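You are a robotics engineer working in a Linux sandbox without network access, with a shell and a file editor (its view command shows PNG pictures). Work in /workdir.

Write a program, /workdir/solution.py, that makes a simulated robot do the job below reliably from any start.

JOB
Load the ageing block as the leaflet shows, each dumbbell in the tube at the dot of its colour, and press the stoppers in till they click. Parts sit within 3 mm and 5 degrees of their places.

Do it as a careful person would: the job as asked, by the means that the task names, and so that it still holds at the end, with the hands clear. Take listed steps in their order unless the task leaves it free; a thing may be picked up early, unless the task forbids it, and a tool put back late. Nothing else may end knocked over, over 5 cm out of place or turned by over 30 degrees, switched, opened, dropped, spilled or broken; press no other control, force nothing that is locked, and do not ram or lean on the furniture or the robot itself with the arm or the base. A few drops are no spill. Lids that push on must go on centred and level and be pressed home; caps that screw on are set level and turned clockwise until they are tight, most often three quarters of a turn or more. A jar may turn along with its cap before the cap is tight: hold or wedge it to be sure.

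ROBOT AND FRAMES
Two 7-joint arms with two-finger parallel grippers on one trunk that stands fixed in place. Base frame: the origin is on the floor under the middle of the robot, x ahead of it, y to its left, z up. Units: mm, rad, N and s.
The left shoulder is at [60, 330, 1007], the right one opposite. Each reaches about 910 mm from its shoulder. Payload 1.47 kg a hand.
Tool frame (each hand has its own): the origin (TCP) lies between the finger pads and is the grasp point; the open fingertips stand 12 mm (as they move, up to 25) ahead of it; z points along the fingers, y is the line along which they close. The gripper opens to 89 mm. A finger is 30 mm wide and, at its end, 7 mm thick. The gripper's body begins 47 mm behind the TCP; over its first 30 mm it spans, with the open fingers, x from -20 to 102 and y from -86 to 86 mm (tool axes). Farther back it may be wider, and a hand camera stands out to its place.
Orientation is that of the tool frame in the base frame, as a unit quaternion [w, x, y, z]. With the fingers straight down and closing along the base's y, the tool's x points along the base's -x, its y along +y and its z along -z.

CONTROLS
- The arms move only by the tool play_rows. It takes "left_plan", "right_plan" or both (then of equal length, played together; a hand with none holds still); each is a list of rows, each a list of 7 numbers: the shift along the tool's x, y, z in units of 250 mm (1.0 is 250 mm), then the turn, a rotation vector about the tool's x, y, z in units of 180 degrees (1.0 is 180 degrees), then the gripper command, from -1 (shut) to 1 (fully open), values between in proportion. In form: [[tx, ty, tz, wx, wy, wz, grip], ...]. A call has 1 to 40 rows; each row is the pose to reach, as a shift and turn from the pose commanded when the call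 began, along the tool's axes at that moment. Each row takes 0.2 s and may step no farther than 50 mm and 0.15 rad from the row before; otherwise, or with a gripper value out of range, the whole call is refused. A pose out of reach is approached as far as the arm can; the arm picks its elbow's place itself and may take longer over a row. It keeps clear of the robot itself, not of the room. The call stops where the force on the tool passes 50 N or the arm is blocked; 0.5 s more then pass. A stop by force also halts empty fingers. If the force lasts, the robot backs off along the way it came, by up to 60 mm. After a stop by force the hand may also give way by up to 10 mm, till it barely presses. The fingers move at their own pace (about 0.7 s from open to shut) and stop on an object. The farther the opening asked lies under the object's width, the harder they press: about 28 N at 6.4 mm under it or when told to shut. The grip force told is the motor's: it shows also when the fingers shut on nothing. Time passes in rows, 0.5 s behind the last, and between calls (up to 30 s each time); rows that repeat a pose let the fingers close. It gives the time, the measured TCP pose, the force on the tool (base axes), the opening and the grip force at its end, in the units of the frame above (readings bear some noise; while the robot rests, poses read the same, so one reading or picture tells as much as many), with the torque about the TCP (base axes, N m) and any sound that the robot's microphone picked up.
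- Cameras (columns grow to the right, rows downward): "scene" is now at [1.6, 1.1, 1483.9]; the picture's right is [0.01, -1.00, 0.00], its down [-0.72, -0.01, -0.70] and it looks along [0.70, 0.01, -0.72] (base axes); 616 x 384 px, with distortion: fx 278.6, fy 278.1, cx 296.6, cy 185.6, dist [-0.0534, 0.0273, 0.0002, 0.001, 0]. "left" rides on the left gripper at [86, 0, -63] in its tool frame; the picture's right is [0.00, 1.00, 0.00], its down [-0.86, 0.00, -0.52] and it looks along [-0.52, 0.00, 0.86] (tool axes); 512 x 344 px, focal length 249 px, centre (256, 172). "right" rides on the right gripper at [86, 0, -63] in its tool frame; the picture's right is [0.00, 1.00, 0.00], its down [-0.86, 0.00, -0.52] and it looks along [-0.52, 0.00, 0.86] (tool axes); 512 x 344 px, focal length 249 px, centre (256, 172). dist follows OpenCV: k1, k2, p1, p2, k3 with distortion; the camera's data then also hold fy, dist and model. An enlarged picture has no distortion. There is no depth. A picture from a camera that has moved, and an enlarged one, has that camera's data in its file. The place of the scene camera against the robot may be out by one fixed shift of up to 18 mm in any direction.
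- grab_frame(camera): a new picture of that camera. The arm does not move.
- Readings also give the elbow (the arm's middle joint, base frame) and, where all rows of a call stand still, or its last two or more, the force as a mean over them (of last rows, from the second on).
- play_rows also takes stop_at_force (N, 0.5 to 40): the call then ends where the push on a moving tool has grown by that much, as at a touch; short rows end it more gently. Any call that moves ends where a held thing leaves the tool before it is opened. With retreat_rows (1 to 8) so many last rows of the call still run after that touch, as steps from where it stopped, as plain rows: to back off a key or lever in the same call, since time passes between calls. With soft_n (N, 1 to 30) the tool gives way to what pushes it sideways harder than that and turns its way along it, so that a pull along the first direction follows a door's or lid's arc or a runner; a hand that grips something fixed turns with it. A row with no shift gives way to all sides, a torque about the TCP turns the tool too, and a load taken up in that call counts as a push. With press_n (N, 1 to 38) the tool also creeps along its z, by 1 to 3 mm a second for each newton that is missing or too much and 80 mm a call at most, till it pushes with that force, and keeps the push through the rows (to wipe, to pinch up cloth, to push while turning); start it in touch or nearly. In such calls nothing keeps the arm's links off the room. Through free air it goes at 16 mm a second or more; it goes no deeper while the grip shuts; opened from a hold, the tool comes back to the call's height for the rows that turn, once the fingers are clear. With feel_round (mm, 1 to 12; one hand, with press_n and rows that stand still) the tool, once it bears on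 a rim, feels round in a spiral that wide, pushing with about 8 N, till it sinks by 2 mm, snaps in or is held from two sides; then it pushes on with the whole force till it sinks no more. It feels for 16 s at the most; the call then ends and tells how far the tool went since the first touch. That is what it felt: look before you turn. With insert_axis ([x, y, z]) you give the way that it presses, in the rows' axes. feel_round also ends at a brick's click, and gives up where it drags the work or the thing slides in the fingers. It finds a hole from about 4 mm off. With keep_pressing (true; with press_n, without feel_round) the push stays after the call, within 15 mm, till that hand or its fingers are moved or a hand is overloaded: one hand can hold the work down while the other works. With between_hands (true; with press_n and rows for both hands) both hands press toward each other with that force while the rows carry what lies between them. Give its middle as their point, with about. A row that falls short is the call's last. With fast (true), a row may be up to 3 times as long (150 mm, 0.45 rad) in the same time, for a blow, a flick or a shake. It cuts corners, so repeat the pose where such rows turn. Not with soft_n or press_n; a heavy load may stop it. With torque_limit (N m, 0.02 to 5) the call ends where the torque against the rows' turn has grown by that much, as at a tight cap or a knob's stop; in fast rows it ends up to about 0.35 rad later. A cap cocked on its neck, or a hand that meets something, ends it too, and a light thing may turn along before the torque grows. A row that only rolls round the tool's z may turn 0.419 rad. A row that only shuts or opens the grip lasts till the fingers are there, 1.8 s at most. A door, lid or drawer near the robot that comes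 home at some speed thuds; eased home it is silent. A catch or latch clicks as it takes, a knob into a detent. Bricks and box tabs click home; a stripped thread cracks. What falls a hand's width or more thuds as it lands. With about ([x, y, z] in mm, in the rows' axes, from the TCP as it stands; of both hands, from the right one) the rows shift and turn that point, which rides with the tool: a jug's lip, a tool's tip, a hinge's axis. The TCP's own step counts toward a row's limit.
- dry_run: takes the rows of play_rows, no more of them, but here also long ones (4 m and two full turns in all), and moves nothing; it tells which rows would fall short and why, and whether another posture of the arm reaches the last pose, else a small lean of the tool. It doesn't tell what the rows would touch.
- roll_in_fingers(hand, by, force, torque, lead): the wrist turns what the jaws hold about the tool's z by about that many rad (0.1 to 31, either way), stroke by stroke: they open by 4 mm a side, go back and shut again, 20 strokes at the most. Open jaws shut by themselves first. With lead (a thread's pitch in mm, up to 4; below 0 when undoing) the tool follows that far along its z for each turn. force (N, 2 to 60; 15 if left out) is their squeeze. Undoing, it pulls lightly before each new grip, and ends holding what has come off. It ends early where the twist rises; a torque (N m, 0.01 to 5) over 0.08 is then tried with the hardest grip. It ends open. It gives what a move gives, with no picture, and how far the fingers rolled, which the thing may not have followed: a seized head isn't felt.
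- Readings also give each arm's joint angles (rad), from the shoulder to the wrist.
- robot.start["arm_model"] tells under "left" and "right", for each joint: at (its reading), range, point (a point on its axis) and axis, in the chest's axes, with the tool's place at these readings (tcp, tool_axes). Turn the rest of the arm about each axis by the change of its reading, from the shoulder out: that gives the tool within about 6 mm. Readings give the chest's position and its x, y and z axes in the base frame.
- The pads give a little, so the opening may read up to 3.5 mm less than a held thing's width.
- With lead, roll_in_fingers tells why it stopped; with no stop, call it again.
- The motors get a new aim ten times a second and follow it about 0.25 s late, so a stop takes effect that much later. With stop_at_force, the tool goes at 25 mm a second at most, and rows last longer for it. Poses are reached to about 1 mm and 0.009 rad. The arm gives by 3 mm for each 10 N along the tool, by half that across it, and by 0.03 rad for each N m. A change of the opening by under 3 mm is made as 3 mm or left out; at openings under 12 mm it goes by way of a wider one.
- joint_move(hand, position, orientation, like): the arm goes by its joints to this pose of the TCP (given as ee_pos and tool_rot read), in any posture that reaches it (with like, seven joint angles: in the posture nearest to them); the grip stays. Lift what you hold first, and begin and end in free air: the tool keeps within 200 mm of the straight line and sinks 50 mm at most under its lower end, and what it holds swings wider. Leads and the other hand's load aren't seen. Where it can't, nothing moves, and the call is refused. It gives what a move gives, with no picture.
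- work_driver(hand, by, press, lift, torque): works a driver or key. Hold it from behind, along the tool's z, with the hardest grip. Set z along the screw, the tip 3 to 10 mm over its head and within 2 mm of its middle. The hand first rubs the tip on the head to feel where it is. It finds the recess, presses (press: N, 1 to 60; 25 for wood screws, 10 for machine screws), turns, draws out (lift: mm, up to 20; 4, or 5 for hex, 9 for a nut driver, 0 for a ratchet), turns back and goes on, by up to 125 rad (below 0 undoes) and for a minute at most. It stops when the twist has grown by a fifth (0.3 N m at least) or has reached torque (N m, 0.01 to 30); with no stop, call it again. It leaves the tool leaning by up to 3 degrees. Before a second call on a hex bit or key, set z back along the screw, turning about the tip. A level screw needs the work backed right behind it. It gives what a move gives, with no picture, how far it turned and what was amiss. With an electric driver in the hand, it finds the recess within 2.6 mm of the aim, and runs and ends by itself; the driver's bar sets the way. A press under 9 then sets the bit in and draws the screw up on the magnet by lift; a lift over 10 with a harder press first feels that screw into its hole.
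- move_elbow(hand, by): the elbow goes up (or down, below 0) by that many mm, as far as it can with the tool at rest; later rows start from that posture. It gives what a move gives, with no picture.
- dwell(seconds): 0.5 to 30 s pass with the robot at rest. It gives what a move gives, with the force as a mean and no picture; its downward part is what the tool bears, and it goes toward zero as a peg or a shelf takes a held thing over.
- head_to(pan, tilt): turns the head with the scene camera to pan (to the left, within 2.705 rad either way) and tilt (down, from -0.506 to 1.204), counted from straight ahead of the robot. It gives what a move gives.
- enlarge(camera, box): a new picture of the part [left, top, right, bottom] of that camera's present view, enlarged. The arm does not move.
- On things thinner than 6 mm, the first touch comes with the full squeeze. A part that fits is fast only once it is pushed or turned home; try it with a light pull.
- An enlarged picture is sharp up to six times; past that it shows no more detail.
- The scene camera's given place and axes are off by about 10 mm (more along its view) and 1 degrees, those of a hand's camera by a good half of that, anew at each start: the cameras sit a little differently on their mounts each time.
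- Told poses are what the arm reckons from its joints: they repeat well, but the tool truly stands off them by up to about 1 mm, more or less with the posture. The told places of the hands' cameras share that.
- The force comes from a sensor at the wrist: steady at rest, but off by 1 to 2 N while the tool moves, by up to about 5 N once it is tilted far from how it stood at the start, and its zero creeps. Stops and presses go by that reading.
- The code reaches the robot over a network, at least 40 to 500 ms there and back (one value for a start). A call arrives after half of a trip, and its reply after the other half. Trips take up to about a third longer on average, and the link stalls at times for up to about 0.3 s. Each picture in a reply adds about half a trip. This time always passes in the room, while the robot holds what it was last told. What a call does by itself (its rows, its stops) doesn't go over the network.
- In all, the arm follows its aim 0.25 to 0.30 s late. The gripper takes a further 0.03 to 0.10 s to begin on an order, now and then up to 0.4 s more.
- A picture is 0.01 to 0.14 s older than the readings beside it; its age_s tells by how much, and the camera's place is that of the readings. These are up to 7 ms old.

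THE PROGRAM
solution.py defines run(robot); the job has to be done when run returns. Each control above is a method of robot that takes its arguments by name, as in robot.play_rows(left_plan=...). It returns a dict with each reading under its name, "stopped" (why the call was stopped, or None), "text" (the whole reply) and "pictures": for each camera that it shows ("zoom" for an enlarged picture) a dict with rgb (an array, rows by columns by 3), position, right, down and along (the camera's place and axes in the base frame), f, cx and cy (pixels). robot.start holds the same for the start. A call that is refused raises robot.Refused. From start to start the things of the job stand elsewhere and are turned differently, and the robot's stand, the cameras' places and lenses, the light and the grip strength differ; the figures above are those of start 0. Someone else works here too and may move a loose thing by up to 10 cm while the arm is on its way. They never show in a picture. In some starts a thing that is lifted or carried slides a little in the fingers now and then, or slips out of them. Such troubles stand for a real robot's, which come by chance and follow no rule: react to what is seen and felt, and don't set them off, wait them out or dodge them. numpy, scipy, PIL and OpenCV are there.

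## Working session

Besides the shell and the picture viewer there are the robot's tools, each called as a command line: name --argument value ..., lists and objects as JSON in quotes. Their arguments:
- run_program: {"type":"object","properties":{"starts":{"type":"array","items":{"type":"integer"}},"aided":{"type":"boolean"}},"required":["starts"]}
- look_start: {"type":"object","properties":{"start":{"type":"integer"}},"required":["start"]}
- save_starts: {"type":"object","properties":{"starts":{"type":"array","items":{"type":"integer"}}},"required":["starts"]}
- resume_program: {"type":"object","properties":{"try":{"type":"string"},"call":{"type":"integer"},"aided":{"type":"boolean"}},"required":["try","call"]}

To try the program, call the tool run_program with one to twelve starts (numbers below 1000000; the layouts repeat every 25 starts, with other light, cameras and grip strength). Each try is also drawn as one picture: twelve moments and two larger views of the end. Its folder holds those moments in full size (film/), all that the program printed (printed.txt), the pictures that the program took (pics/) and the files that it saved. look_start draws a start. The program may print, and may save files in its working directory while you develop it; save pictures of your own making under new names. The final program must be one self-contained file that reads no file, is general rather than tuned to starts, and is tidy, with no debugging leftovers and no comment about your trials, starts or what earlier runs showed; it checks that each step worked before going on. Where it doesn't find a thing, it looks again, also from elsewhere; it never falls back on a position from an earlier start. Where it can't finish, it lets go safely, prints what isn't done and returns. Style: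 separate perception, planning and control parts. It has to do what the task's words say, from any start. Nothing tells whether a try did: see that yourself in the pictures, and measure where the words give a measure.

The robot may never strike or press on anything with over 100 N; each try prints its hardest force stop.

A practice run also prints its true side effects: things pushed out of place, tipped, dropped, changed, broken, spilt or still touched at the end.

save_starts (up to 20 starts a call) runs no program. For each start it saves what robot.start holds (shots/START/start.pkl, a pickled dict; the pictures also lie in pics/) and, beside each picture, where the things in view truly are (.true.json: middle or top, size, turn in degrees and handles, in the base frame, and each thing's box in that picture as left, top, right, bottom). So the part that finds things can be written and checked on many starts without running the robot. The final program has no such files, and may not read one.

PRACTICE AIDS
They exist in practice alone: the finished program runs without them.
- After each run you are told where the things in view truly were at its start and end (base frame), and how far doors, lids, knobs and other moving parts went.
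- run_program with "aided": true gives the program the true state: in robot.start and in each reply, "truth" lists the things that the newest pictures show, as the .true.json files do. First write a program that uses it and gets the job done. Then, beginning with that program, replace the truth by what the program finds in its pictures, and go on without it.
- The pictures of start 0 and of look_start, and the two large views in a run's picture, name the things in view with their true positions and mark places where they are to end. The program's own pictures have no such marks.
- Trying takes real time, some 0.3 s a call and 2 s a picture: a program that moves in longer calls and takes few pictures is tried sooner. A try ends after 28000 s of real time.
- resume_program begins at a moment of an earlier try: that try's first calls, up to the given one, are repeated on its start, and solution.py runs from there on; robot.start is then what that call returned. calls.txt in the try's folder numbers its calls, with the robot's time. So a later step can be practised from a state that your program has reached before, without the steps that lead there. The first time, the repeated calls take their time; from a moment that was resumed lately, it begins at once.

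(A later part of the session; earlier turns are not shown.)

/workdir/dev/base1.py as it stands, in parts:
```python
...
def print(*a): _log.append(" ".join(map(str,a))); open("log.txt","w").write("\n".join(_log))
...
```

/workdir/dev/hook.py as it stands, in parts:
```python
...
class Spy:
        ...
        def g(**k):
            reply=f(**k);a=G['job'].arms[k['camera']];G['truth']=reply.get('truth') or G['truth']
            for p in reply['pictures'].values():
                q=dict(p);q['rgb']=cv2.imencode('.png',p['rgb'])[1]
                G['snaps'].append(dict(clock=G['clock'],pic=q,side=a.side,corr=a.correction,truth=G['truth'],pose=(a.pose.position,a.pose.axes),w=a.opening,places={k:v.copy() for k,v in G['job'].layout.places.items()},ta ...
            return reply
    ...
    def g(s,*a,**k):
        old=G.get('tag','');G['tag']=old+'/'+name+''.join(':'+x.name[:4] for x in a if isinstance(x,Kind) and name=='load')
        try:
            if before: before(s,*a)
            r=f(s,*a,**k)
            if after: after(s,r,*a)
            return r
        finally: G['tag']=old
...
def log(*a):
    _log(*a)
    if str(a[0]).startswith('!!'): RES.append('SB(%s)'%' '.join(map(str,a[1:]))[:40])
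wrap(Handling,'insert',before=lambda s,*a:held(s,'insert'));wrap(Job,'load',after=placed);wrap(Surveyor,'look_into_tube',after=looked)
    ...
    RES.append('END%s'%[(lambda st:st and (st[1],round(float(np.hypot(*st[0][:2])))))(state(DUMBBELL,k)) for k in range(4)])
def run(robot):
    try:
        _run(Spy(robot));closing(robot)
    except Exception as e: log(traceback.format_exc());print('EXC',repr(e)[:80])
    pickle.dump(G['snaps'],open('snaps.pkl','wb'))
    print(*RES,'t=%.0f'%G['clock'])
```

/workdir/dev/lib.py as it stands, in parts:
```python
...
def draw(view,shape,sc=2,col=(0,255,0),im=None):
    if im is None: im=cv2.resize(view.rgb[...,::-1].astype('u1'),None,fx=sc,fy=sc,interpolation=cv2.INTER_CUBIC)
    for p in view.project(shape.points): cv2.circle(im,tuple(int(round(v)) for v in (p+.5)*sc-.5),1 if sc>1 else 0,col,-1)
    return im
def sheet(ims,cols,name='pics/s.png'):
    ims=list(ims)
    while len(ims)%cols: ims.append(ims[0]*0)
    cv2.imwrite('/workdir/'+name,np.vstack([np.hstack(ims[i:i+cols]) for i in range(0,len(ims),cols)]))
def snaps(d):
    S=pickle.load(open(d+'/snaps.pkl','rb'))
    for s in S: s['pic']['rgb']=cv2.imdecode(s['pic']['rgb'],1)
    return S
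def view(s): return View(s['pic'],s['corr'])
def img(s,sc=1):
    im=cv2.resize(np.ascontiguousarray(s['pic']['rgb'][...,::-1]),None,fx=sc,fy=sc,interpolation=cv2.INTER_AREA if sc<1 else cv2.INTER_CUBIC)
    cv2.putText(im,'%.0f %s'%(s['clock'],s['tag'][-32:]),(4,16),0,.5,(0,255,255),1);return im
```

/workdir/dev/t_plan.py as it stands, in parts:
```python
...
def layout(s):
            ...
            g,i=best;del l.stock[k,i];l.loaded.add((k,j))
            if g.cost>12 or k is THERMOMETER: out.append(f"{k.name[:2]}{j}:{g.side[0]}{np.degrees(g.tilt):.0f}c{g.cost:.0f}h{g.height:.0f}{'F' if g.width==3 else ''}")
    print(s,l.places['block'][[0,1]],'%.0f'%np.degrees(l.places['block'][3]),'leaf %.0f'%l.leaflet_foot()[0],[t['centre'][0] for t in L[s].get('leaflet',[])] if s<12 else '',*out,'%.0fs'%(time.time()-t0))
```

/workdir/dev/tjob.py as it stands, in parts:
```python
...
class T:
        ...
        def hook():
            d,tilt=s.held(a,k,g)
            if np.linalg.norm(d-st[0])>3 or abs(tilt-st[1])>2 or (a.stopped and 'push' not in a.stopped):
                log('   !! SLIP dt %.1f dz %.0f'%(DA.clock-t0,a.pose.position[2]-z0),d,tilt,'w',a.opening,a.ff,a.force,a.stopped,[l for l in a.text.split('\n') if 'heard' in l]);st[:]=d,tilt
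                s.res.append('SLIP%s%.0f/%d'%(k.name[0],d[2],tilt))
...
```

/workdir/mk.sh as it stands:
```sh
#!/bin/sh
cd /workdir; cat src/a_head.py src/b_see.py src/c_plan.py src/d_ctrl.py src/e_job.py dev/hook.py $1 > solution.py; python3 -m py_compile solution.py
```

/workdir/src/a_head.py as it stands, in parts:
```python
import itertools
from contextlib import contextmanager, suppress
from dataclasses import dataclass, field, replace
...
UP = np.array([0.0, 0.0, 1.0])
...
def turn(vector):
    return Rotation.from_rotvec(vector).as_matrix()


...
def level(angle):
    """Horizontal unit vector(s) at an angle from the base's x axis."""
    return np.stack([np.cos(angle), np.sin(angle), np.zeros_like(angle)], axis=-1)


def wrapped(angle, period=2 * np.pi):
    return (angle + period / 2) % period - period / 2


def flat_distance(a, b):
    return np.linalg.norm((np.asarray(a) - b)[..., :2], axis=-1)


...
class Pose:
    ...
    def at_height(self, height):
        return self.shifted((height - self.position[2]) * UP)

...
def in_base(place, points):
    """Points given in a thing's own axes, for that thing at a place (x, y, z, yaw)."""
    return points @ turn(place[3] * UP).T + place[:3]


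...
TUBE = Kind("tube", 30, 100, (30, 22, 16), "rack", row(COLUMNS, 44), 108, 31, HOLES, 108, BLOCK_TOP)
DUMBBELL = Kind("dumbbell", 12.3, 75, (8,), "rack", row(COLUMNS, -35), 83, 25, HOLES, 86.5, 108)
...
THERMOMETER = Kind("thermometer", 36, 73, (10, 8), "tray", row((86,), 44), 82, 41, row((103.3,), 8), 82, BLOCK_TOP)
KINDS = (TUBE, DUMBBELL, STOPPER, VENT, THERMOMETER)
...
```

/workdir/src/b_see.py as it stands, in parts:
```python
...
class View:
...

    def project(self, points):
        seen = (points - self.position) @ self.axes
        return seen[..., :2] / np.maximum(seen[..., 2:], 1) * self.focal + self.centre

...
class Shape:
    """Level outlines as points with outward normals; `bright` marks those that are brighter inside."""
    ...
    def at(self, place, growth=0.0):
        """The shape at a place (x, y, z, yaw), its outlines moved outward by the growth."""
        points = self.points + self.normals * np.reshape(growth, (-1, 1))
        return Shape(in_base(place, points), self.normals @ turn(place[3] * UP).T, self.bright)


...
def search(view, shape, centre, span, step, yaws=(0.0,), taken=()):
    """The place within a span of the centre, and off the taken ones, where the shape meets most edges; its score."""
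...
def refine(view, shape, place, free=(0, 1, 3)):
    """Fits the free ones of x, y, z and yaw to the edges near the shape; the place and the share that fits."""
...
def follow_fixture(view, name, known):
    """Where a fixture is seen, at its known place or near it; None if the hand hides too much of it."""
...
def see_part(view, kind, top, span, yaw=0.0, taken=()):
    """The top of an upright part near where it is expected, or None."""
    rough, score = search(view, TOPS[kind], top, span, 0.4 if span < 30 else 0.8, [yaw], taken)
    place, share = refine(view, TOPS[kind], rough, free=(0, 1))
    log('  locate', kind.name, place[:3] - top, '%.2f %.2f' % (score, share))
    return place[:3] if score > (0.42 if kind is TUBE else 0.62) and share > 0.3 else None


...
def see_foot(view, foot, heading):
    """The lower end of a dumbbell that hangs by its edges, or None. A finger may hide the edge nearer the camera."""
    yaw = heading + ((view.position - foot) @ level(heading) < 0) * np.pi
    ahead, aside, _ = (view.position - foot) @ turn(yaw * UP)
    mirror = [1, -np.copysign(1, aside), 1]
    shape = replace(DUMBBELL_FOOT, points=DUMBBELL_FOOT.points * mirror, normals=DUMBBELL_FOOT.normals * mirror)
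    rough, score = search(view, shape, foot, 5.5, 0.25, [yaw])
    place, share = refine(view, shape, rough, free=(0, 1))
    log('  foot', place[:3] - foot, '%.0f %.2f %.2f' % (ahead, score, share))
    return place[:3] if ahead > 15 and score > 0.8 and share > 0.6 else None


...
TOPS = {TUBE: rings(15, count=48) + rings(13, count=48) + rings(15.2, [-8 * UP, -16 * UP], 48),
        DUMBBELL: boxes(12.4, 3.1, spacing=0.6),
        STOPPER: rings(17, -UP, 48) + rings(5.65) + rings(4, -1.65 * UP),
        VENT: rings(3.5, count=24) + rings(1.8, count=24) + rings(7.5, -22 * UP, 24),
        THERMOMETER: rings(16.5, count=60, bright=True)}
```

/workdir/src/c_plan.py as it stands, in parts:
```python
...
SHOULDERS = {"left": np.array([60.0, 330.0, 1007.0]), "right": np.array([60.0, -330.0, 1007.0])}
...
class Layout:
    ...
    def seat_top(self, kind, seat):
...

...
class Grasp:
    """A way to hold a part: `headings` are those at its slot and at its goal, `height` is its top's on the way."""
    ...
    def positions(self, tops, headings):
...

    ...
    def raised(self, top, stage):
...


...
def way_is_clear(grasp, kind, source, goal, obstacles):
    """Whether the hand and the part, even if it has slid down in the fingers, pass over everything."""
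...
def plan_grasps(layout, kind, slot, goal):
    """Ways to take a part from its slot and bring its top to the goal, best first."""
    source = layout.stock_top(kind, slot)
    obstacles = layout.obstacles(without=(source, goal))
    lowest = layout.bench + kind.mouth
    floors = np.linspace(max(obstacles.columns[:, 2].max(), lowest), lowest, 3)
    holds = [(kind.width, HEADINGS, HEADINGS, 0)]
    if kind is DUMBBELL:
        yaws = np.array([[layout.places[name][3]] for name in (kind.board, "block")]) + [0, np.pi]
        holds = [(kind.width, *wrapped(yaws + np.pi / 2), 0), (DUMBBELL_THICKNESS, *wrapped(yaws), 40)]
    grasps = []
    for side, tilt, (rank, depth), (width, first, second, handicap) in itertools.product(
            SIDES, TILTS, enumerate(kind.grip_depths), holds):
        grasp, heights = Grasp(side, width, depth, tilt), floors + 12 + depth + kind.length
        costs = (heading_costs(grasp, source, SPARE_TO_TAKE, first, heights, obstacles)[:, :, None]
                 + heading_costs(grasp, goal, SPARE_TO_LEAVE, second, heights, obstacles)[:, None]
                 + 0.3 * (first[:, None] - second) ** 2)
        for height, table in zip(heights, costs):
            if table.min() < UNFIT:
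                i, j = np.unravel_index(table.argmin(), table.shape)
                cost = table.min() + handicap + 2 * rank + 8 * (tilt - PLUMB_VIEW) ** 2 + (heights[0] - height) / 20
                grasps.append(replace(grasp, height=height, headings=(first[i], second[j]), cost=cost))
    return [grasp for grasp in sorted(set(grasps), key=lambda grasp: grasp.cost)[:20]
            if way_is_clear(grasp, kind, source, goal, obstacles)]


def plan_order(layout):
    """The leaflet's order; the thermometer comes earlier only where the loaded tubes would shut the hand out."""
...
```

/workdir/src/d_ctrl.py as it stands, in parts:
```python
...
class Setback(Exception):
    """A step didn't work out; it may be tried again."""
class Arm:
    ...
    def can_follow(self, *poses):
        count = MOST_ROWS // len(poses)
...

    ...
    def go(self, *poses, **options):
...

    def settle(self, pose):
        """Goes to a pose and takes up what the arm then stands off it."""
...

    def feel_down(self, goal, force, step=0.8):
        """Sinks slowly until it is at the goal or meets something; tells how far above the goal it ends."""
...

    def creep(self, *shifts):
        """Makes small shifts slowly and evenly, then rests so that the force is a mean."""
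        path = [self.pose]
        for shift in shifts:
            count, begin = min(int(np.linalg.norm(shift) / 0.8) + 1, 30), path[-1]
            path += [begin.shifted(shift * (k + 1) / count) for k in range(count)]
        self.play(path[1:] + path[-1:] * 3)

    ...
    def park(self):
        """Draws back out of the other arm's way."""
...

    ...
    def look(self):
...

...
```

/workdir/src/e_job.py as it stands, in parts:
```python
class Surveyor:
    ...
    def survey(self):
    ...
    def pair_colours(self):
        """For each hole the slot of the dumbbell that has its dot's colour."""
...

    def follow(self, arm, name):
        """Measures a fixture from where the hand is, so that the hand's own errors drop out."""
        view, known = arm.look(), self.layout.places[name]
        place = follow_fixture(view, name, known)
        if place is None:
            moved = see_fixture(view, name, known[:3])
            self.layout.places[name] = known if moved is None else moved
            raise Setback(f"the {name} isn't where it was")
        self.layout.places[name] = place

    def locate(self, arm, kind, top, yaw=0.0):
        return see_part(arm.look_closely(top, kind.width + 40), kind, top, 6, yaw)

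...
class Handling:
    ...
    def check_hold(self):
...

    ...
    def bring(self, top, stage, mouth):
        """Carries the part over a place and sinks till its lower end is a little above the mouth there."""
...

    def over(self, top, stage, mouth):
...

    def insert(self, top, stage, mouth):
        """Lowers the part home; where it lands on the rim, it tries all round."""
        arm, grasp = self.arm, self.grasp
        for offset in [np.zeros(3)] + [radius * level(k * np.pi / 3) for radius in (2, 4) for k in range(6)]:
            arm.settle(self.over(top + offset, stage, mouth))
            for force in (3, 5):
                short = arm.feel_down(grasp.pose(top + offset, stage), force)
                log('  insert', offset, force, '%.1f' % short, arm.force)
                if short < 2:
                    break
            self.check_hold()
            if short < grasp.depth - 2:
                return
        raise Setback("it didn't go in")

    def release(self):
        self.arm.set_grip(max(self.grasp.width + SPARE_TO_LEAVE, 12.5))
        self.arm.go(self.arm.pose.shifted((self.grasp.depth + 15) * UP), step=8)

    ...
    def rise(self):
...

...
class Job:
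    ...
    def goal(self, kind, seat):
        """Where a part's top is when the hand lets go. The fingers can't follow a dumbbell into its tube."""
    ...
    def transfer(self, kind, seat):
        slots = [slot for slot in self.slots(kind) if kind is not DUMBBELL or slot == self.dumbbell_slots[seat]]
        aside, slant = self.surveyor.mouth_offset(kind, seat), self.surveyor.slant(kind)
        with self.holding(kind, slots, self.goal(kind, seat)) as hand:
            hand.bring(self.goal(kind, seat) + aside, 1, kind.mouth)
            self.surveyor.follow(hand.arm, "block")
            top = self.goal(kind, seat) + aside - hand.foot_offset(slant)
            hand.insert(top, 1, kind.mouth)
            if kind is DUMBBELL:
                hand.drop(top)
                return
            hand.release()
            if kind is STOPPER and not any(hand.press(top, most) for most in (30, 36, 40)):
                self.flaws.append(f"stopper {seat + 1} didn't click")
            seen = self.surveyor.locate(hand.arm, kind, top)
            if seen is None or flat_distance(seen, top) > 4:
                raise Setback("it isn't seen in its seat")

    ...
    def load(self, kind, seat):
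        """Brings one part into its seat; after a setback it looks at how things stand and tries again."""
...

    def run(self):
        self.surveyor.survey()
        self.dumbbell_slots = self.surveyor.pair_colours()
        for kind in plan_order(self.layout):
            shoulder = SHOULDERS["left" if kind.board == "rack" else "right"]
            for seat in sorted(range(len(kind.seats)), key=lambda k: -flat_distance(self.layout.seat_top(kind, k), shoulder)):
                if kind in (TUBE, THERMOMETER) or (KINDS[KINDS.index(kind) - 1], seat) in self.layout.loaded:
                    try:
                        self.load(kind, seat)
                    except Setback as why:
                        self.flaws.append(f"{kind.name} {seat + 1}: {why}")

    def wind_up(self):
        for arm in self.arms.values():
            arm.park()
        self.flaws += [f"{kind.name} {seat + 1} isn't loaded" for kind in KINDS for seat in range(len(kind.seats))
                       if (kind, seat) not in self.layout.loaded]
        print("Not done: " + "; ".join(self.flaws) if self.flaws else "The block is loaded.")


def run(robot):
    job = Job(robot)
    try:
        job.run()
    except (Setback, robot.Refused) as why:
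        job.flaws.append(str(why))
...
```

```bash
cd /workdir && python3 - <<'E'
exec(open('dev/lib.py').read())
ims=[]
for d,ts in (('runs/031_start56',(383,551,618,786)),('runs/031_start61',(655,563))):
    for s in snaps(d):
        if s['tag'].endswith('foot_offset') and round(s['clock']) in ts:
            pose=Pose(*s['pose']);tilt=np.arccos(-pose.axes[2,2]);g=Grasp(s['side'],12.3,8,tilt)
            foot=pose.position-g.positions(75*UP,pose.heading);v=view(s)
            r=see_foot(v,foot,pose.heading);im=img(s,1)
            if r is not None: draw(v,Shape(np.array([[1.5,y,0] for y in range(-6,7)]+[[1.5,y,z] for y in (-6.2,6.2) for z in range(0,16,2)]),np.zeros((29,3)),np.zeros(29,bool)).at(np.r_[r,pose.heading]),1.0001,im=im)
            ims.append(im)
sheet(ims,3)
E
```

```text
(no output)
```

View /workdir/pics/s.png

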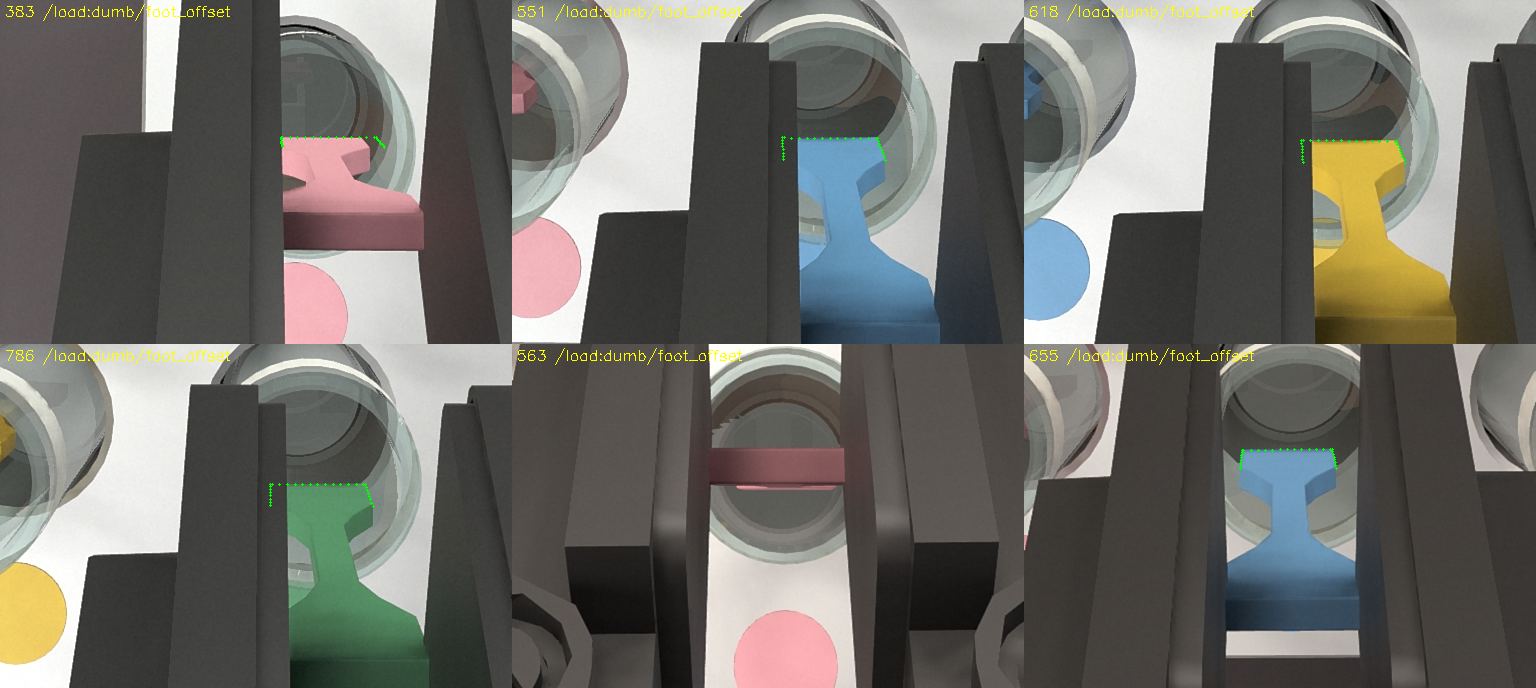

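```bash
cd /workdir && sed -i 's/return place\[:3\] if ahead > 15 and score > 0.8 and share > 0.6 else None/return place[:3] if ahead > 25 and score > 0.8 and share > 0.7 else None/' src/b_see.py && cat > dev/t10.py <<'E'
exec(open('dev/lib.py').read())
def log(*a): global last;last=a
ims=[];E=[]
for d in sorted(glob.glob('runs/025*')+glob.glob('runs/031*')):
    for s in snaps(d):
        if s['tag'].endswith('load:dumb/pick/locate'):
            pose=Pose(*s['pose']);tilt=np.arccos(-pose.axes[2,2]);v=view(s);rack=s['places']['rack']
            tops=in_base(rack,DUMBBELL.slots+83*UP);top=tops[np.argmin(flat_distance(tops,pose.position))]
            r=see_part(v,DUMBBELL,top,6,rack[3])
            R=turn((rack[3]+np.pi/2)*UP);e=None if r is None else ((r-top)@R)[:2]
            t=min([t for t in s['truth'] if t['name']=='small dumbbell'] or [dict(centre=np.zeros(3),tilt=-1)],key=lambda t:flat_distance(t['centre'],top))
            if e is not None: E.append(e)
            if e is None or np.hypot(*e)>1.5:
                print(d[5:],'%.0f t%.0f'%(s['clock'],np.degrees(tilt)),e,last[-1],'true',((t['centre']-top)@R)[:2],t['tilt'])
                im=img(s,1)
                if r is not None: draw(v,TOPS[DUMBBELL].at(np.r_[r,rack[3]]),1,im=im)
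                ims.append(im)
print(len(E),np.std(E,0));sheet(ims[:6],3)
E
python3 dev/t10.py
```

```text
031_start54 594 t62 [-4.41 -1.51] 1.16 0.90 true [-6.64 -1.47] 4
031_start61 541 t48 [ 2.4  -1.48] 0.98 0.88 true [-2.52  0.65] 0
57 [0.75 0.58]
```

View /workdir/pics/s.png

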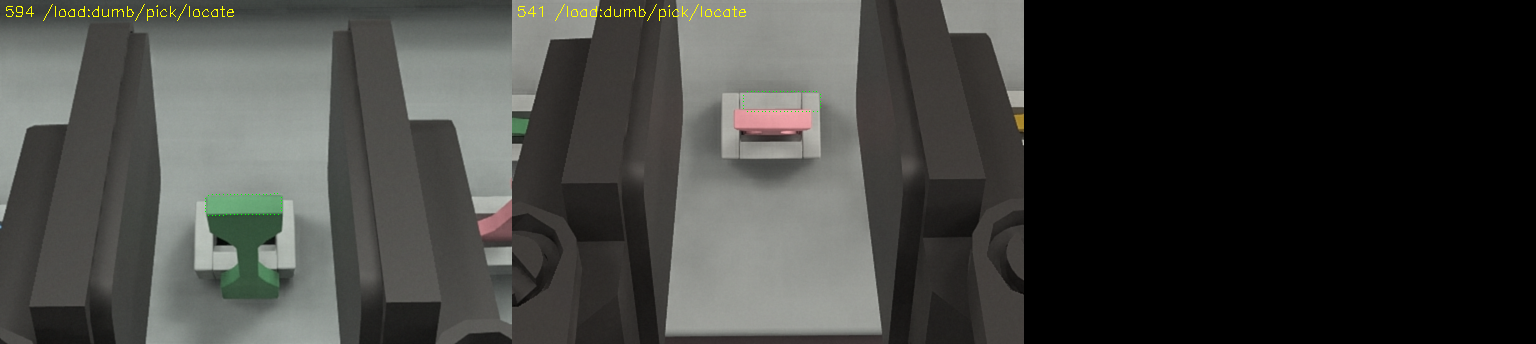

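```bash
cd /workdir && cat > dev/t10.py <<'E'
exec(open('dev/lib.py').read())
out={k:[] for k in (1,.3,.1,.0)}
for d in sorted(glob.glob('runs/025*')+glob.glob('runs/031*')):
    for s in snaps(d):
        if s['tag'].endswith('load:dumb/pick/locate') or 'dumb/find_part/locate' in s['tag']:
            pose=Pose(*s['pose']);v=view(s);rack=s['places']['rack'];T=v.tones.copy()
            tops=in_base(rack,DUMBBELL.slots+83*UP);top=tops[np.argmin(np.linalg.norm(v.project(tops)-[256,172],axis=1))]
            R=turn((rack[3]+np.pi/2)*UP)
            for k in out:
                v.tones=T-(1-k)*T.mean(-1,keepdims=True)
                r,sc=search(v,TOPS[DUMBBELL],top,6,.4,[rack[3]]);p,sh=refine(v,TOPS[DUMBBELL],r,free=(0,1))
                r2,sc2=search(v,TOPS[DUMBBELL],top+R@[0,27,0],6,.4,[rack[3]])
                out[k].append([*((p[:3]-top)@R)[:2],sc,sh,sc2])
for k,o in out.items():
    o=np.array(o);print(k,len(o),'score min',np.sort(o[:,2])[:5],'share',np.sort(o[:,3])[:4],'empty max',np.sort(o[:,4])[-3:],'off',o[np.hypot(o[:,0],o[:,1])>1.5][:,:4].round(1).tolist())
E
python3 dev/t10.py
```

```text
1 59 score min [0.98 1.01 1.02 1.03 1.04] share [0.8  0.84 0.88 0.88] empty max [0.47 0.48 0.5 ] off [[-4.4, -1.1, 1.1, 1.0], [-4.4, -1.5, 1.2, 0.9], [2.4, -1.5, 1.0, 0.9]]
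0.3 59 score min [0.93 0.95 0.96 0.97 0.97] share [0.8  0.84 0.88 0.9 ] empty max [0.46 0.46 0.48] off [[-4.4, -1.1, 1.1, 1.0], [-4.4, -1.5, 1.2, 0.9]]
0.1 59 score min [0.77 0.78 0.78 0.78 0.78] share [0.8  0.82 0.84 0.88] empty max [0.39 0.41 0.42] off [[-3.0, 0.7, 0.9, 0.8], [-4.4, -1.1, 1.0, 1.0], [-4.4, -1.8, 1.1, 0.9]]
0.0 59 score min [0.68 0.69 0.69 0.71 0.71] share [0.8  0.82 0.84 0.88] empty max [0.16 0.18 0.34] off [[-3.0, -0.1, 0.8, 0.8], [-4.4, -1.1, 1.0, 1.0], [-4.4, -1.8, 0.9, 0.9]]
```

```bash
cd /workdir && python3 - <<'E'
p='src/a_head.py';s=open(p).read()
s=s.replace("import itertools\n","import copy\nimport itertools\n");open(p,'w').write(s)
p='src/b_see.py';s=open(p).read()
s=s.replace('''    def project(self, points):''','''    def by_colour(self):
        """The same view with differences of mere brightness toned down."""
        view = copy.copy(self)
        view.tones = self.tones - 0.7 * self.tones.mean(-1, keepdims=True)
        return view

    def project(self, points):''')
s=s.replace('''    rough, score = search(view, TOPS[kind], top, span, 0.4''','''    view = view.by_colour() if kind is DUMBBELL else view
    rough, score = search(view, TOPS[kind], top, span, 0.4''')
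open(p,'w').write(s)
p='src/c_plan.py';s=open(p).read()
s=s.replace("*wrapped(yaws), 40)]","*wrapped(yaws), 5)]")
open(p,'w').write(s)
p='src/d_ctrl.py';s=open(p).read()
s=s.replace('''    def creep(self, *shifts):''','''    def sink(self, goal):
        """Feels its way down, going on from wherever it gave way to as long as that gains ground."""
        short = self.feel_down(goal, 3)
        for _ in range(5):
            if short < 2:
                break
            before, short = short, self.feel_down(self.pose.at_height(goal.position[2]), 5)
            log('   sink %.1f > %.1f' % (before, short), self.pose.position - goal.position)
            if before - short < 1.5:
                break
        return short

    def creep(self, *shifts):''')
open(p,'w').write(s)
p='src/e_job.py';s=open(p).read()
old=s[s.index('    def follow(self, arm, name):'):s.index('    def locate(self, arm, kind')]
new='''    def follow(self, arm, name):
        """Measures a fixture from where the hand is, so that the hand's own errors drop out; False if it is hidden."""
        known = self.layout.places[name]
        place = follow_fixture(arm.look(), name, known)
        if place is None:
            return False
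        self.layout.places[name] = place
        if np.linalg.norm((place - known) * [1, 1, 0, 100]) > 10:
            raise Setback(f"the {name} has moved")
        return True

'''
s=s.replace(old,new)
old=s[s.index('    def insert(self, top, stage, mouth):'):s.index('    def release(self):')]
new='''    def sight_block(self, top):
        """Measures the block from over the goal or, where the hand hides it there, from a little farther back."""
        grasp, heading = self.grasp, self.grasp.headings[1]
        if self.surveyor.follow(self.arm, "block"):
            return
        obstacles = self.layout.obstacles(without=(self.source, top))
        for behind in top - np.outer((60, 120), level(heading)):
            if (way_is_clear(replace(grasp, headings=(heading, heading)), self.kind, top, behind, obstacles)
                    and self.arm.can_follow(grasp.raised(top, 1), grasp.raised(behind, 1))):
                self.rise()
                self.arm.go(grasp.raised(behind, 1), step=20)
                log('  stepped back')
                if self.surveyor.follow(self.arm, "block"):
                    break
        if flat_distance(self.arm.pose.position, grasp.raised(top, 1).position) > 20:
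            self.bring(top, 1, self.kind.mouth)

    def insert(self, top, stage, mouth):
        """Lowers the part home; where it lands on the rim, it tries all round."""
        arm, grasp = self.arm, self.grasp
        for offset in [np.zeros(3)] + [radius * level(k * np.pi / 3) for radius in (1, 2.2, 3.5) for k in range(6)]:
            arm.settle(self.over(top + offset, stage, mouth))
            short = arm.sink(grasp.pose(top + offset, stage))
            log('  insert', offset, '%.1f' % short, arm.force)
            self.check_hold()
            if short < grasp.depth - 2:
                return
        raise Setback("it didn't go in")

'''
s=s.replace(old,new)
s=s.replace('''            self.surveyor.follow(hand.arm, "block")
            top = self.goal(kind, seat)''','''            hand.sight_block(self.goal(kind, seat) + aside)
            top = self.goal(kind, seat)''')
s=s.replace('''                    self.surveyor.follow(hand.arm, "block")
                    middle =''','''                    hand.sight_block(goal + offset)
                    middle =''')
open(p,'w').write(s)
E
grep -n "sight_block\|follow(" src/e_job.py; sed -i 's/l.leaflet_foot()\[0\]/l.leaflet_foot()[0]/' dev/t_plan.py; sed -i 's/if g.cost>12 or k is THERMOMETER/if g.cost>12 or k is THERMOMETER or k is DUMBBELL/' dev/t_plan.py; timeout 560 python3 dev/t_plan.py "range(12)"
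```

```text
105:    def follow(self, arm, name):
123:            self.follow(arm, "block")
133:        self.follow(arm, name)
200:        self.surveyor.follow(self.arm, self.kind.board)
209:        if not arm.can_follow(swing_between(arm.pose, entry), entry, start, *route):
215:        return arm.can_follow(*route)
253:    def sight_block(self, top):
256:        if self.surveyor.follow(self.arm, "block"):
261:                    and self.arm.can_follow(grasp.raised(top, 1), grasp.raised(behind, 1))):
265:                if self.surveyor.follow(self.arm, "block"):
413:            hand.sight_block(self.goal(kind, seat) + aside)
443:                    hand.sight_block(goal + offset)
0 [656. 165.] -18 leaf 794 [] du3:l31c8h1033F du2:l31c3h1033 du1:l31c3h1033 du0:l31c3h1033 th0:r80c14h1084 10s
1 [658. 159.] 161 leaf 796 [] du0:l31c8h1033F du1:l31c8h1033F du2:l31c3h1033 du3:l31c3h1033 th0:r40c1h1084 9s
2 [600.  51.] -28 leaf 747 [] du3:l31c7h1033F du2:r48c2h1033 du1:l31c3h1033 du0:l31c3h1033 th0:r68c5h1084 10s
3 [661.  46.] 158 leaf 798 [911.0] du0:l31c8h1033F du1:l31c8h1033F du2:r68c6h1033 du3:l31c3h1033 th0:r31c0h1084 9s
4 [664. -54.] -58 leaf 770 [] du3:l40c9h1033F du2:l48c3h1033 du1:l31c2h1033 du0:l31c1h1033 th0:r55c3h1084 9s
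5 [677.  44.] -85 leaf 735 [919.0] du3:l31c0h1033 du2:l31c0h1033 du1:l31c0h1033 du0:l31c0h1033 th0:r40c1h1084 10s
6 [650.  25.] -160 leaf 788 [] du0:l40c1h1033 du1:l31c1h1033 du2:l31c1h1033 du3:l31c1h1033 th0:r31c0h1084 10s
7 [627.  96.] -105 leaf 705 [847.0] du3:l31c0h1033 du2:l31c0h1033 du1:l31c0h1033 du0:l31c0h1033 th0:r31c0h1084 10s
8 [668. 140.] 126 leaf 779 [] du0:l40c1h1033 du1:l31c1h1033 du2:l31c1h1033 du3:l31c1h1033 th0:l48c1h1084 9s
9 [644. 140.] -90 leaf 742 [] du3:l31c0h1033 du2:l31c0h1033 du1:l31c0h1033 du0:l31c0h1033 th0:r31c1h1084 10s
10 [653.  -4.] -81 leaf 791 [] du3:l31c1h1033 du2:l31c1h1033 du1:l31c0h1033 du0:l31c0h1033 th0:r40c1h1084 9s
11 [666. 151.] -161 leaf 804 [] du0:l40c2h1033 du1:l31c1h1033 du2:l31c1h1033 du3:l31c1h1033 th0:r31c0h1084 8s
```

```bash
cd /workdir && python3 - <<'E'
p='src/e_job.py';s=open(p).read()
old=s[s.index('    def run(self):'):s.index('def run(robot):')]
new='''    def run(self):
        self.surveyor.survey()
        self.dumbbell_slots = self.surveyor.pair_colours()
        order = plan_order(self.layout)
        if order != KINDS:
            print("The thermometer goes in before its turn: later on the hand couldn't get at its hole.")
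        for kind in order:
            shoulder = SHOULDERS["left" if kind.board == "rack" else "right"]
            distances = [flat_distance(self.layout.seat_top(kind, seat), shoulder) for seat in range(len(kind.seats))]
            for seat in np.argsort(distances)[::-1].tolist():
                if kind in (TUBE, THERMOMETER) or (KINDS[KINDS.index(kind) - 1], seat) in self.layout.loaded:
                    try:
                        self.load(kind, seat)
                    except Setback as why:
                        self.flaws.append(f"{kind.name} {seat + 1}: {why}")

    def wind_up(self):
        for arm in self.arms.values():
            arm.park()
        self.flaws += [f"{kind.name} {seat + 1} isn't loaded" for kind in KINDS for seat in range(len(kind.seats))
                       if (kind, seat) not in self.layout.loaded]
        print("Not done: " + "; ".join(dict.fromkeys(self.flaws)) if self.flaws else "The block is loaded.")


'''
s=s.replace(old,new);open(p,'w').write(s)
p='dev/hook.py';s=open(p).read()
s=s.replace("    if str(a[0]).startswith('!!')","    if a[0]=='  stepped back': RES.append('back')\n    if str(a[0]).startswith('  insert') and np.any(a[1]): RES.append('ring')\n    if str(a[0]).startswith('!!')")
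open(p,'w').write(s)
E
./mk.sh
```

```text
(no output)
```

run_program --starts '[75,76,78,79,81,86]' --aided true

```text
start 75: the program ran to its end; ended at 1381 s after 893 calls; force stops 0; side effects: none; picture: runs/033_start75/film.png
truly, at the start (base frame, mm): ageing block middle [656.0, 165.0, 855.0], turned -18.0 degrees; ageing tube middle [717.0, 454.0, 888.0], turned -95.0 degrees; small dumbbell middle [629.0, 354.0, 875.0], turned -95.0 degrees; vent pipe middle [657.0, -41.0, 873.0], turned -78.0 degrees; ageing tube middle [713.0, 401.0, 888.0], turned -95.0 degrees; vent pipe middle [667.0, -84.0, 873.0], turned -78.0 degrees; ageing tube middle [708.0, 347.0, 888.0], turned -95.0 degrees; small dumbbell middle [625.0, 300.0, 875.0], turned -95.0 degrees; vent pipe middle [676.0, -127.0, 873.0], turned -78.0 degrees; ageing tube middle [703.0, 293.0, 888.0], turned -95.0 degrees; small dumbbell middle [634.0, 407.0, 875.0], turned -95.0 degrees; vent pipe middle [685.0, -170.0, 873.0], turned -78.0 degrees; dial thermometer middle [695.0, -214.0, 875.0], turned -78.0 degrees; stopper middle [585.0, -66.0, 851.0], turned -78.0 degrees; stopper middle [596.0, -119.0, 851.0], turned -78.0 degrees; stopper middle [608.0, -172.0, 851.0], turned -78.0 degrees
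truly, at the end (base frame, mm): ageing block middle [656.0, 165.0, 855.0], turned -18.0 degrees; ageing tube middle [566.0, 202.0, 888.0], turned -110.0 degrees; small dumbbell middle [564.0, 203.0, 879.0], turned -18.0 degrees; vent pipe middle [707.0, 156.0, 956.0], turned -66.0 degrees; ageing tube middle [613.0, 188.0, 888.0], turned -100.0 degrees; small dumbbell middle [612.0, 188.0, 879.0], turned -18.0 degrees; vent pipe middle [660.0, 172.0, 956.0], turned -65.0 degrees; ageing tube middle [660.0, 172.0, 888.0], turned -100.0 degrees; small dumbbell middle [661.0, 172.0, 879.0], turned -18.0 degrees; vent pipe middle [612.0, 187.0, 956.0], turned -63.0 degrees; ageing tube middle [708.0, 157.0, 888.0], turned -104.0 degrees; small dumbbell middle [708.0, 156.0, 879.0], turned 162.0 degrees; vent pipe middle [566.0, 202.0, 956.0], turned -101.0 degrees; dial thermometer middle [757.0, 141.0, 875.0], turned -22.0 degrees; stopper middle [613.0, 188.0, 939.0], turned -64.0 degrees; stopper middle [660.0, 172.0, 939.0], turned -64.0 degrees
truly, parts that move: fourth island drawer slides from 0 (shut) to 360 (open) mm: 0 at the start, 0 to 0 on the way, 0 at the end
The block is loaded.
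U0 U0 U0 U0 U0 U0 U0 U0 back END[(0, 1), (0, 2), (0, 2), (0, 1)] t=1381

start 76: the program ran to its end; ended at 1737 s after 1042 calls; force stops 0; side effects: none; picture: runs/033_start76/film.png
truly, at the start (base frame, mm): ageing block middle [658.0, 159.0, 855.0], turned 161.0 degrees; ageing tube middle [651.0, 483.0, 888.0], turned -90.0 degrees; small dumbbell middle [571.0, 375.0, 875.0], turned -90.0 degrees; vent pipe middle [680.0, -67.0, 873.0], turned -70.0 degrees; ageing tube middle [650.0, 429.0, 888.0], turned -90.0 degrees; small dumbbell middle [572.0, 483.0, 875.0], turned -90.0 degrees; vent pipe middle [695.0, -108.0, 873.0], turned -70.0 degrees; ageing tube middle [650.0, 375.0, 888.0], turned -90.0 degrees; small dumbbell middle [571.0, 321.0, 875.0], turned -90.0 degrees; vent pipe middle [710.0, -149.0, 873.0], turned -70.0 degrees; ageing tube middle [650.0, 321.0, 888.0], turned -90.0 degrees; small dumbbell middle [571.0, 429.0, 875.0], turned -90.0 degrees; vent pipe middle [725.0, -191.0, 873.0], turned -70.0 degrees; dial thermometer middle [740.0, -233.0, 875.0], turned -70.0 degrees; stopper middle [612.0, -101.0, 851.0], turned -70.0 degrees; stopper middle [630.0, -152.0, 851.0], turned -70.0 degrees
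truly, at the end (base frame, mm): ageing block middle [658.0, 159.0, 855.0], turned 161.0 degrees; ageing tube middle [606.0, 169.0, 888.0], turned -111.0 degrees; small dumbbell middle [747.0, 119.0, 879.0], turned 161.0 degrees; vent pipe middle [748.0, 120.0, 956.0], turned -64.0 degrees; ageing tube middle [653.0, 152.0, 888.0], turned -106.0 degrees; small dumbbell middle [701.0, 136.0, 879.0], turned 160.0 degrees; vent pipe middle [701.0, 135.0, 956.0], turned -62.0 degrees; ageing tube middle [701.0, 135.0, 888.0], turned -106.0 degrees; small dumbbell middle [654.0, 152.0, 879.0], turned -19.0 degrees; vent pipe middle [653.0, 153.0, 956.0], turned -56.0 degrees; ageing tube middle [748.0, 119.0, 888.0], turned -106.0 degrees; small dumbbell middle [607.0, 168.0, 879.0], turned -20.0 degrees; vent pipe middle [606.0, 169.0, 956.0], turned -48.0 degrees; dial thermometer middle [558.0, 185.0, 874.0], turned -69.0 degrees; stopper middle [701.0, 135.0, 939.0], turned -55.0 degrees; stopper middle [748.0, 119.0, 939.0], turned -50.0 degrees
The block is loaded.
back back L7 back U0 U2 U0 L7 U0 U0 back U0 U0 U0 back END[(0, 0), (0, 1), (0, 1), (0, 1)] t=1736

start 78: the program ran to its end; ended at 1688 s after 1056 calls; force stops 0; side effects: none; picture: runs/033_start78/film.png
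truly, at the start (base frame, mm): ageing block middle [661.0, 46.0, 855.0], turned 158.0 degrees; ageing tube middle [697.0, 413.0, 888.0], turned -95.0 degrees; small dumbbell middle [608.0, 312.0, 875.0], turned -95.0 degrees; vent pipe middle [736.0, -94.0, 873.0], turned -87.0 degrees; ageing tube middle [692.0, 359.0, 888.0], turned -95.0 degrees; small dumbbell middle [618.0, 420.0, 875.0], turned -95.0 degrees; vent pipe middle [738.0, -138.0, 873.0], turned -87.0 degrees; ageing tube middle [687.0, 305.0, 888.0], turned -95.0 degrees; small dumbbell middle [603.0, 259.0, 875.0], turned -95.0 degrees; vent pipe middle [740.0, -182.0, 873.0], turned -87.0 degrees; ageing tube middle [682.0, 251.0, 888.0], turned -95.0 degrees; small dumbbell middle [613.0, 366.0, 875.0], turned -95.0 degrees; vent pipe middle [743.0, -226.0, 873.0], turned -87.0 degrees; dial thermometer middle [745.0, -271.0, 875.0], turned -87.0 degrees; stopper middle [660.0, -107.0, 851.0], turned -87.0 degrees; stopper middle [663.0, -161.0, 851.0], turned -87.0 degrees
truly, at the end (base frame, mm): ageing block middle [661.0, 46.0, 855.0], turned 158.0 degrees; ageing tube middle [610.0, 58.0, 888.0], turned -115.0 degrees; small dumbbell middle [750.0, 1.0, 879.0], turned -22.0 degrees; vent pipe middle [749.0, 1.0, 956.0], turned -81.0 degrees; ageing tube middle [656.0, 39.0, 888.0], turned -110.0 degrees; small dumbbell middle [704.0, 19.0, 879.0], turned 157.0 degrees; vent pipe middle [702.0, 19.0, 956.0], turned -81.0 degrees; ageing tube middle [702.0, 20.0, 888.0], turned -110.0 degrees; small dumbbell middle [656.0, 39.0, 879.0], turned -22.0 degrees; vent pipe middle [656.0, 39.0, 956.0], turned -73.0 degrees; ageing tube middle [748.0, 1.0, 888.0], turned -110.0 degrees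; small dumbbell middle [609.0, 58.0, 879.0], turned 158.0 degrees; vent pipe middle [610.0, 57.0, 956.0], turned -105.0 degrees; dial thermometer middle [563.0, 77.0, 875.0], turned -91.0 degrees; stopper middle [748.0, 1.0, 939.0], turned -97.0 degrees; stopper middle [702.0, 20.0, 939.0], turned -75.0 degrees
The block is loaded.
back back U0 L6 U0 L7 U0 U0 U0 U0 back U0 U0 END[(0, 0), (0, 1), (0, 2), (0, 3)] t=1688

start 79: the program ran to its end; ended at 1921 s after 1251 calls; force stops 0; side effects: none; picture: runs/033_start79/film.png
truly, at the start (base frame, mm): ageing block middle [664.0, -54.0, 855.0], turned -58.0 degrees; ageing tube middle [744.0, 328.0, 888.0], turned -108.0 degrees; small dumbbell middle [635.0, 251.0, 875.0], turned -108.0 degrees; vent pipe middle [645.0, -255.0, 873.0], turned -75.0 degrees; ageing tube middle [727.0, 277.0, 888.0], turned -108.0 degrees; small dumbbell middle [669.0, 353.0, 875.0], turned -108.0 degrees; vent pipe middle [657.0, -298.0, 873.0], turned -75.0 degrees; ageing tube middle [710.0, 226.0, 888.0], turned -108.0 degrees; small dumbbell middle [618.0, 199.0, 875.0], turned -108.0 degrees; vent pipe middle [668.0, -340.0, 873.0], turned -75.0 degrees; ageing tube middle [692.0, 175.0, 888.0], turned -108.0 degrees; small dumbbell middle [652.0, 302.0, 875.0], turned -108.0 degrees; vent pipe middle [679.0, -383.0, 873.0], turned -75.0 degrees; dial thermometer middle [690.0, -426.0, 875.0], turned -75.0 degrees; stopper middle [574.0, -283.0, 851.0], turned -75.0 degrees; stopper middle [588.0, -335.0, 851.0], turned -75.0 degrees
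truly, at the end (base frame, mm): ageing block middle [664.0, -54.0, 855.0], turned -58.0 degrees; ageing tube middle [618.0, 34.0, 888.0], turned -134.0 degrees; small dumbbell middle [621.0, 36.0, 879.0], turned -59.0 degrees; vent pipe middle [697.0, -93.0, 956.0], turned -54.0 degrees; ageing tube middle [645.0, -9.0, 888.0], turned -123.0 degrees; small dumbbell middle [646.0, -8.0, 879.0], turned -57.0 degrees; vent pipe middle [671.0, -51.0, 956.0], turned -58.0 degrees; ageing tube middle [671.0, -51.0, 888.0], turned -123.0 degrees; small dumbbell middle [672.0, -50.0, 879.0], turned -58.0 degrees; vent pipe middle [645.0, -9.0, 956.0], turned -54.0 degrees; ageing tube middle [697.0, -93.0, 888.0], turned -119.0 degrees; small dumbbell middle [697.0, -95.0, 879.0], turned 122.0 degrees; vent pipe middle [618.0, 34.0, 956.0], turned -99.0 degrees; dial thermometer middle [726.0, -136.0, 875.0], turned -6.0 degrees; stopper middle [671.0, -51.0, 939.0], turned -65.0 degrees; stopper middle [645.0, -9.0, 939.0], turned -76.0 degrees
The block is loaded.
back back U0 U0 L5 U0 L5 L9 L2 L9 U0 U0 U0 U0 U0 back END[(0, 5), (0, 4), (0, 3), (0, 2)] t=1921

start 81: the program ran to its end; ended at 1680 s after 1058 calls; force stops 0; side effects: none; picture: runs/033_start81/film.png
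truly, at the start (base frame, mm): ageing block middle [650.0, 25.0, 855.0], turned -160.0 degrees; ageing tube middle [679.0, 422.0, 888.0], turned -86.0 degrees; small dumbbell middle [607.0, 308.0, 875.0], turned -86.0 degrees; vent pipe middle [717.0, -154.0, 873.0], turned -110.0 degrees; ageing tube middle [682.0, 368.0, 888.0], turned -86.0 degrees; small dumbbell middle [600.0, 416.0, 875.0], turned -86.0 degrees; vent pipe middle [702.0, -195.0, 873.0], turned -110.0 degrees; ageing tube middle [686.0, 314.0, 888.0], turned -86.0 degrees; small dumbbell middle [611.0, 255.0, 875.0], turned -86.0 degrees; vent pipe middle [687.0, -237.0, 873.0], turned -110.0 degrees; ageing tube middle [690.0, 260.0, 888.0], turned -86.0 degrees; small dumbbell middle [604.0, 362.0, 875.0], turned -86.0 degrees; vent pipe middle [672.0, -278.0, 873.0], turned -110.0 degrees; dial thermometer middle [657.0, -320.0, 875.0], turned -110.0 degrees; stopper middle [643.0, -136.0, 851.0], turned -110.0 degrees; stopper middle [624.0, -187.0, 851.0], turned -110.0 degrees
truly, at the end (base frame, mm): ageing block middle [650.0, 25.0, 855.0], turned -160.0 degrees; ageing tube middle [698.0, 33.0, 888.0], turned -91.0 degrees; small dumbbell middle [746.0, 52.0, 879.0], turned -159.0 degrees; vent pipe middle [744.0, 50.0, 956.0], turned -106.0 degrees; ageing tube middle [745.0, 51.0, 888.0], turned -112.0 degrees; small dumbbell middle [698.0, 34.0, 879.0], turned -160.0 degrees; vent pipe middle [698.0, 33.0, 956.0], turned -105.0 degrees; ageing tube middle [650.0, 16.0, 888.0], turned -96.0 degrees; small dumbbell middle [651.0, 17.0, 879.0], turned -160.0 degrees; vent pipe middle [650.0, 16.0, 956.0], turned -84.0 degrees; ageing tube middle [604.0, -1.0, 888.0], turned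 -86.0 degrees; small dumbbell middle [603.0, -3.0, 879.0], turned -160.0 degrees; vent pipe middle [604.0, -1.0, 956.0], turned -106.0 degrees; dial thermometer middle [556.0, -18.0, 874.0], turned -90.0 degrees; stopper middle [745.0, 51.0, 939.0], turned -106.0 degrees; stopper middle [698.0, 33.0, 939.0], turned -100.0 degrees
The block is loaded.
L7 back U0 U0 U0 L8 U2 U0 back U0 U0 U0 back END[(0, 3), (0, 2), (0, 2), (0, 2)] t=1680

start 86: the program ran to its end; ended at 1622 s after 1054 calls; force stops 0; side effects: none; picture: runs/033_start86/film.png
truly, at the start (base frame, mm): ageing block middle [666.0, 151.0, 855.0], turned -161.0 degrees; ageing tube middle [739.0, 478.0, 888.0], turned -90.0 degrees; small dumbbell middle [661.0, 369.0, 875.0], turned -90.0 degrees; vent pipe middle [732.0, -134.0, 873.0], turned -97.0 degrees; ageing tube middle [739.0, 424.0, 888.0], turned -90.0 degrees; small dumbbell middle [660.0, 477.0, 875.0], turned -90.0 degrees; vent pipe middle [727.0, -178.0, 873.0], turned -97.0 degrees; ageing tube middle [740.0, 370.0, 888.0], turned -90.0 degrees; small dumbbell middle [661.0, 315.0, 875.0], turned -90.0 degrees; vent pipe middle [721.0, -222.0, 873.0], turned -97.0 degrees; ageing tube middle [740.0, 316.0, 888.0], turned -90.0 degrees; small dumbbell middle [660.0, 423.0, 875.0], turned -90.0 degrees; vent pipe middle [715.0, -265.0, 873.0], turned -97.0 degrees; dial thermometer middle [709.0, -310.0, 875.0], turned -97.0 degrees; stopper middle [656.0, -133.0, 851.0], turned -97.0 degrees; stopper middle [649.0, -187.0, 851.0], turned -97.0 degrees
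truly, at the end (base frame, mm): ageing block middle [666.0, 151.0, 855.0], turned -161.0 degrees; ageing tube middle [619.0, 127.0, 888.0], turned -105.0 degrees; small dumbbell middle [762.0, 176.0, 879.0], turned -160.0 degrees; vent pipe middle [760.0, 177.0, 956.0], turned -90.0 degrees; ageing tube middle [665.0, 143.0, 888.0], turned -95.0 degrees; small dumbbell middle [714.0, 158.0, 879.0], turned -161.0 degrees; vent pipe middle [713.0, 160.0, 956.0], turned -79.0 degrees; ageing tube middle [713.0, 159.0, 888.0], turned -96.0 degrees; small dumbbell middle [667.0, 142.0, 879.0], turned -160.0 degrees; vent pipe middle [665.0, 143.0, 956.0], turned -73.0 degrees; ageing tube middle [760.0, 176.0, 888.0], turned -100.0 degrees; small dumbbell middle [618.0, 125.0, 879.0], turned -161.0 degrees; vent pipe middle [619.0, 127.0, 956.0], turned -115.0 degrees; dial thermometer middle [571.0, 109.0, 875.0], turned -73.0 degrees; stopper middle [665.0, 143.0, 939.0], turned -89.0 degrees; stopper middle [760.0, 176.0, 939.0], turned -67.0 degrees
The block is loaded.
back U0 L8 U0 U0 U0 U0 back U0 SB(stopper 1 it isn't where it was) back U0 U0 back back back END[(0, 1), (0, 2), (0, 2), (0, 4)] t=1621
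```

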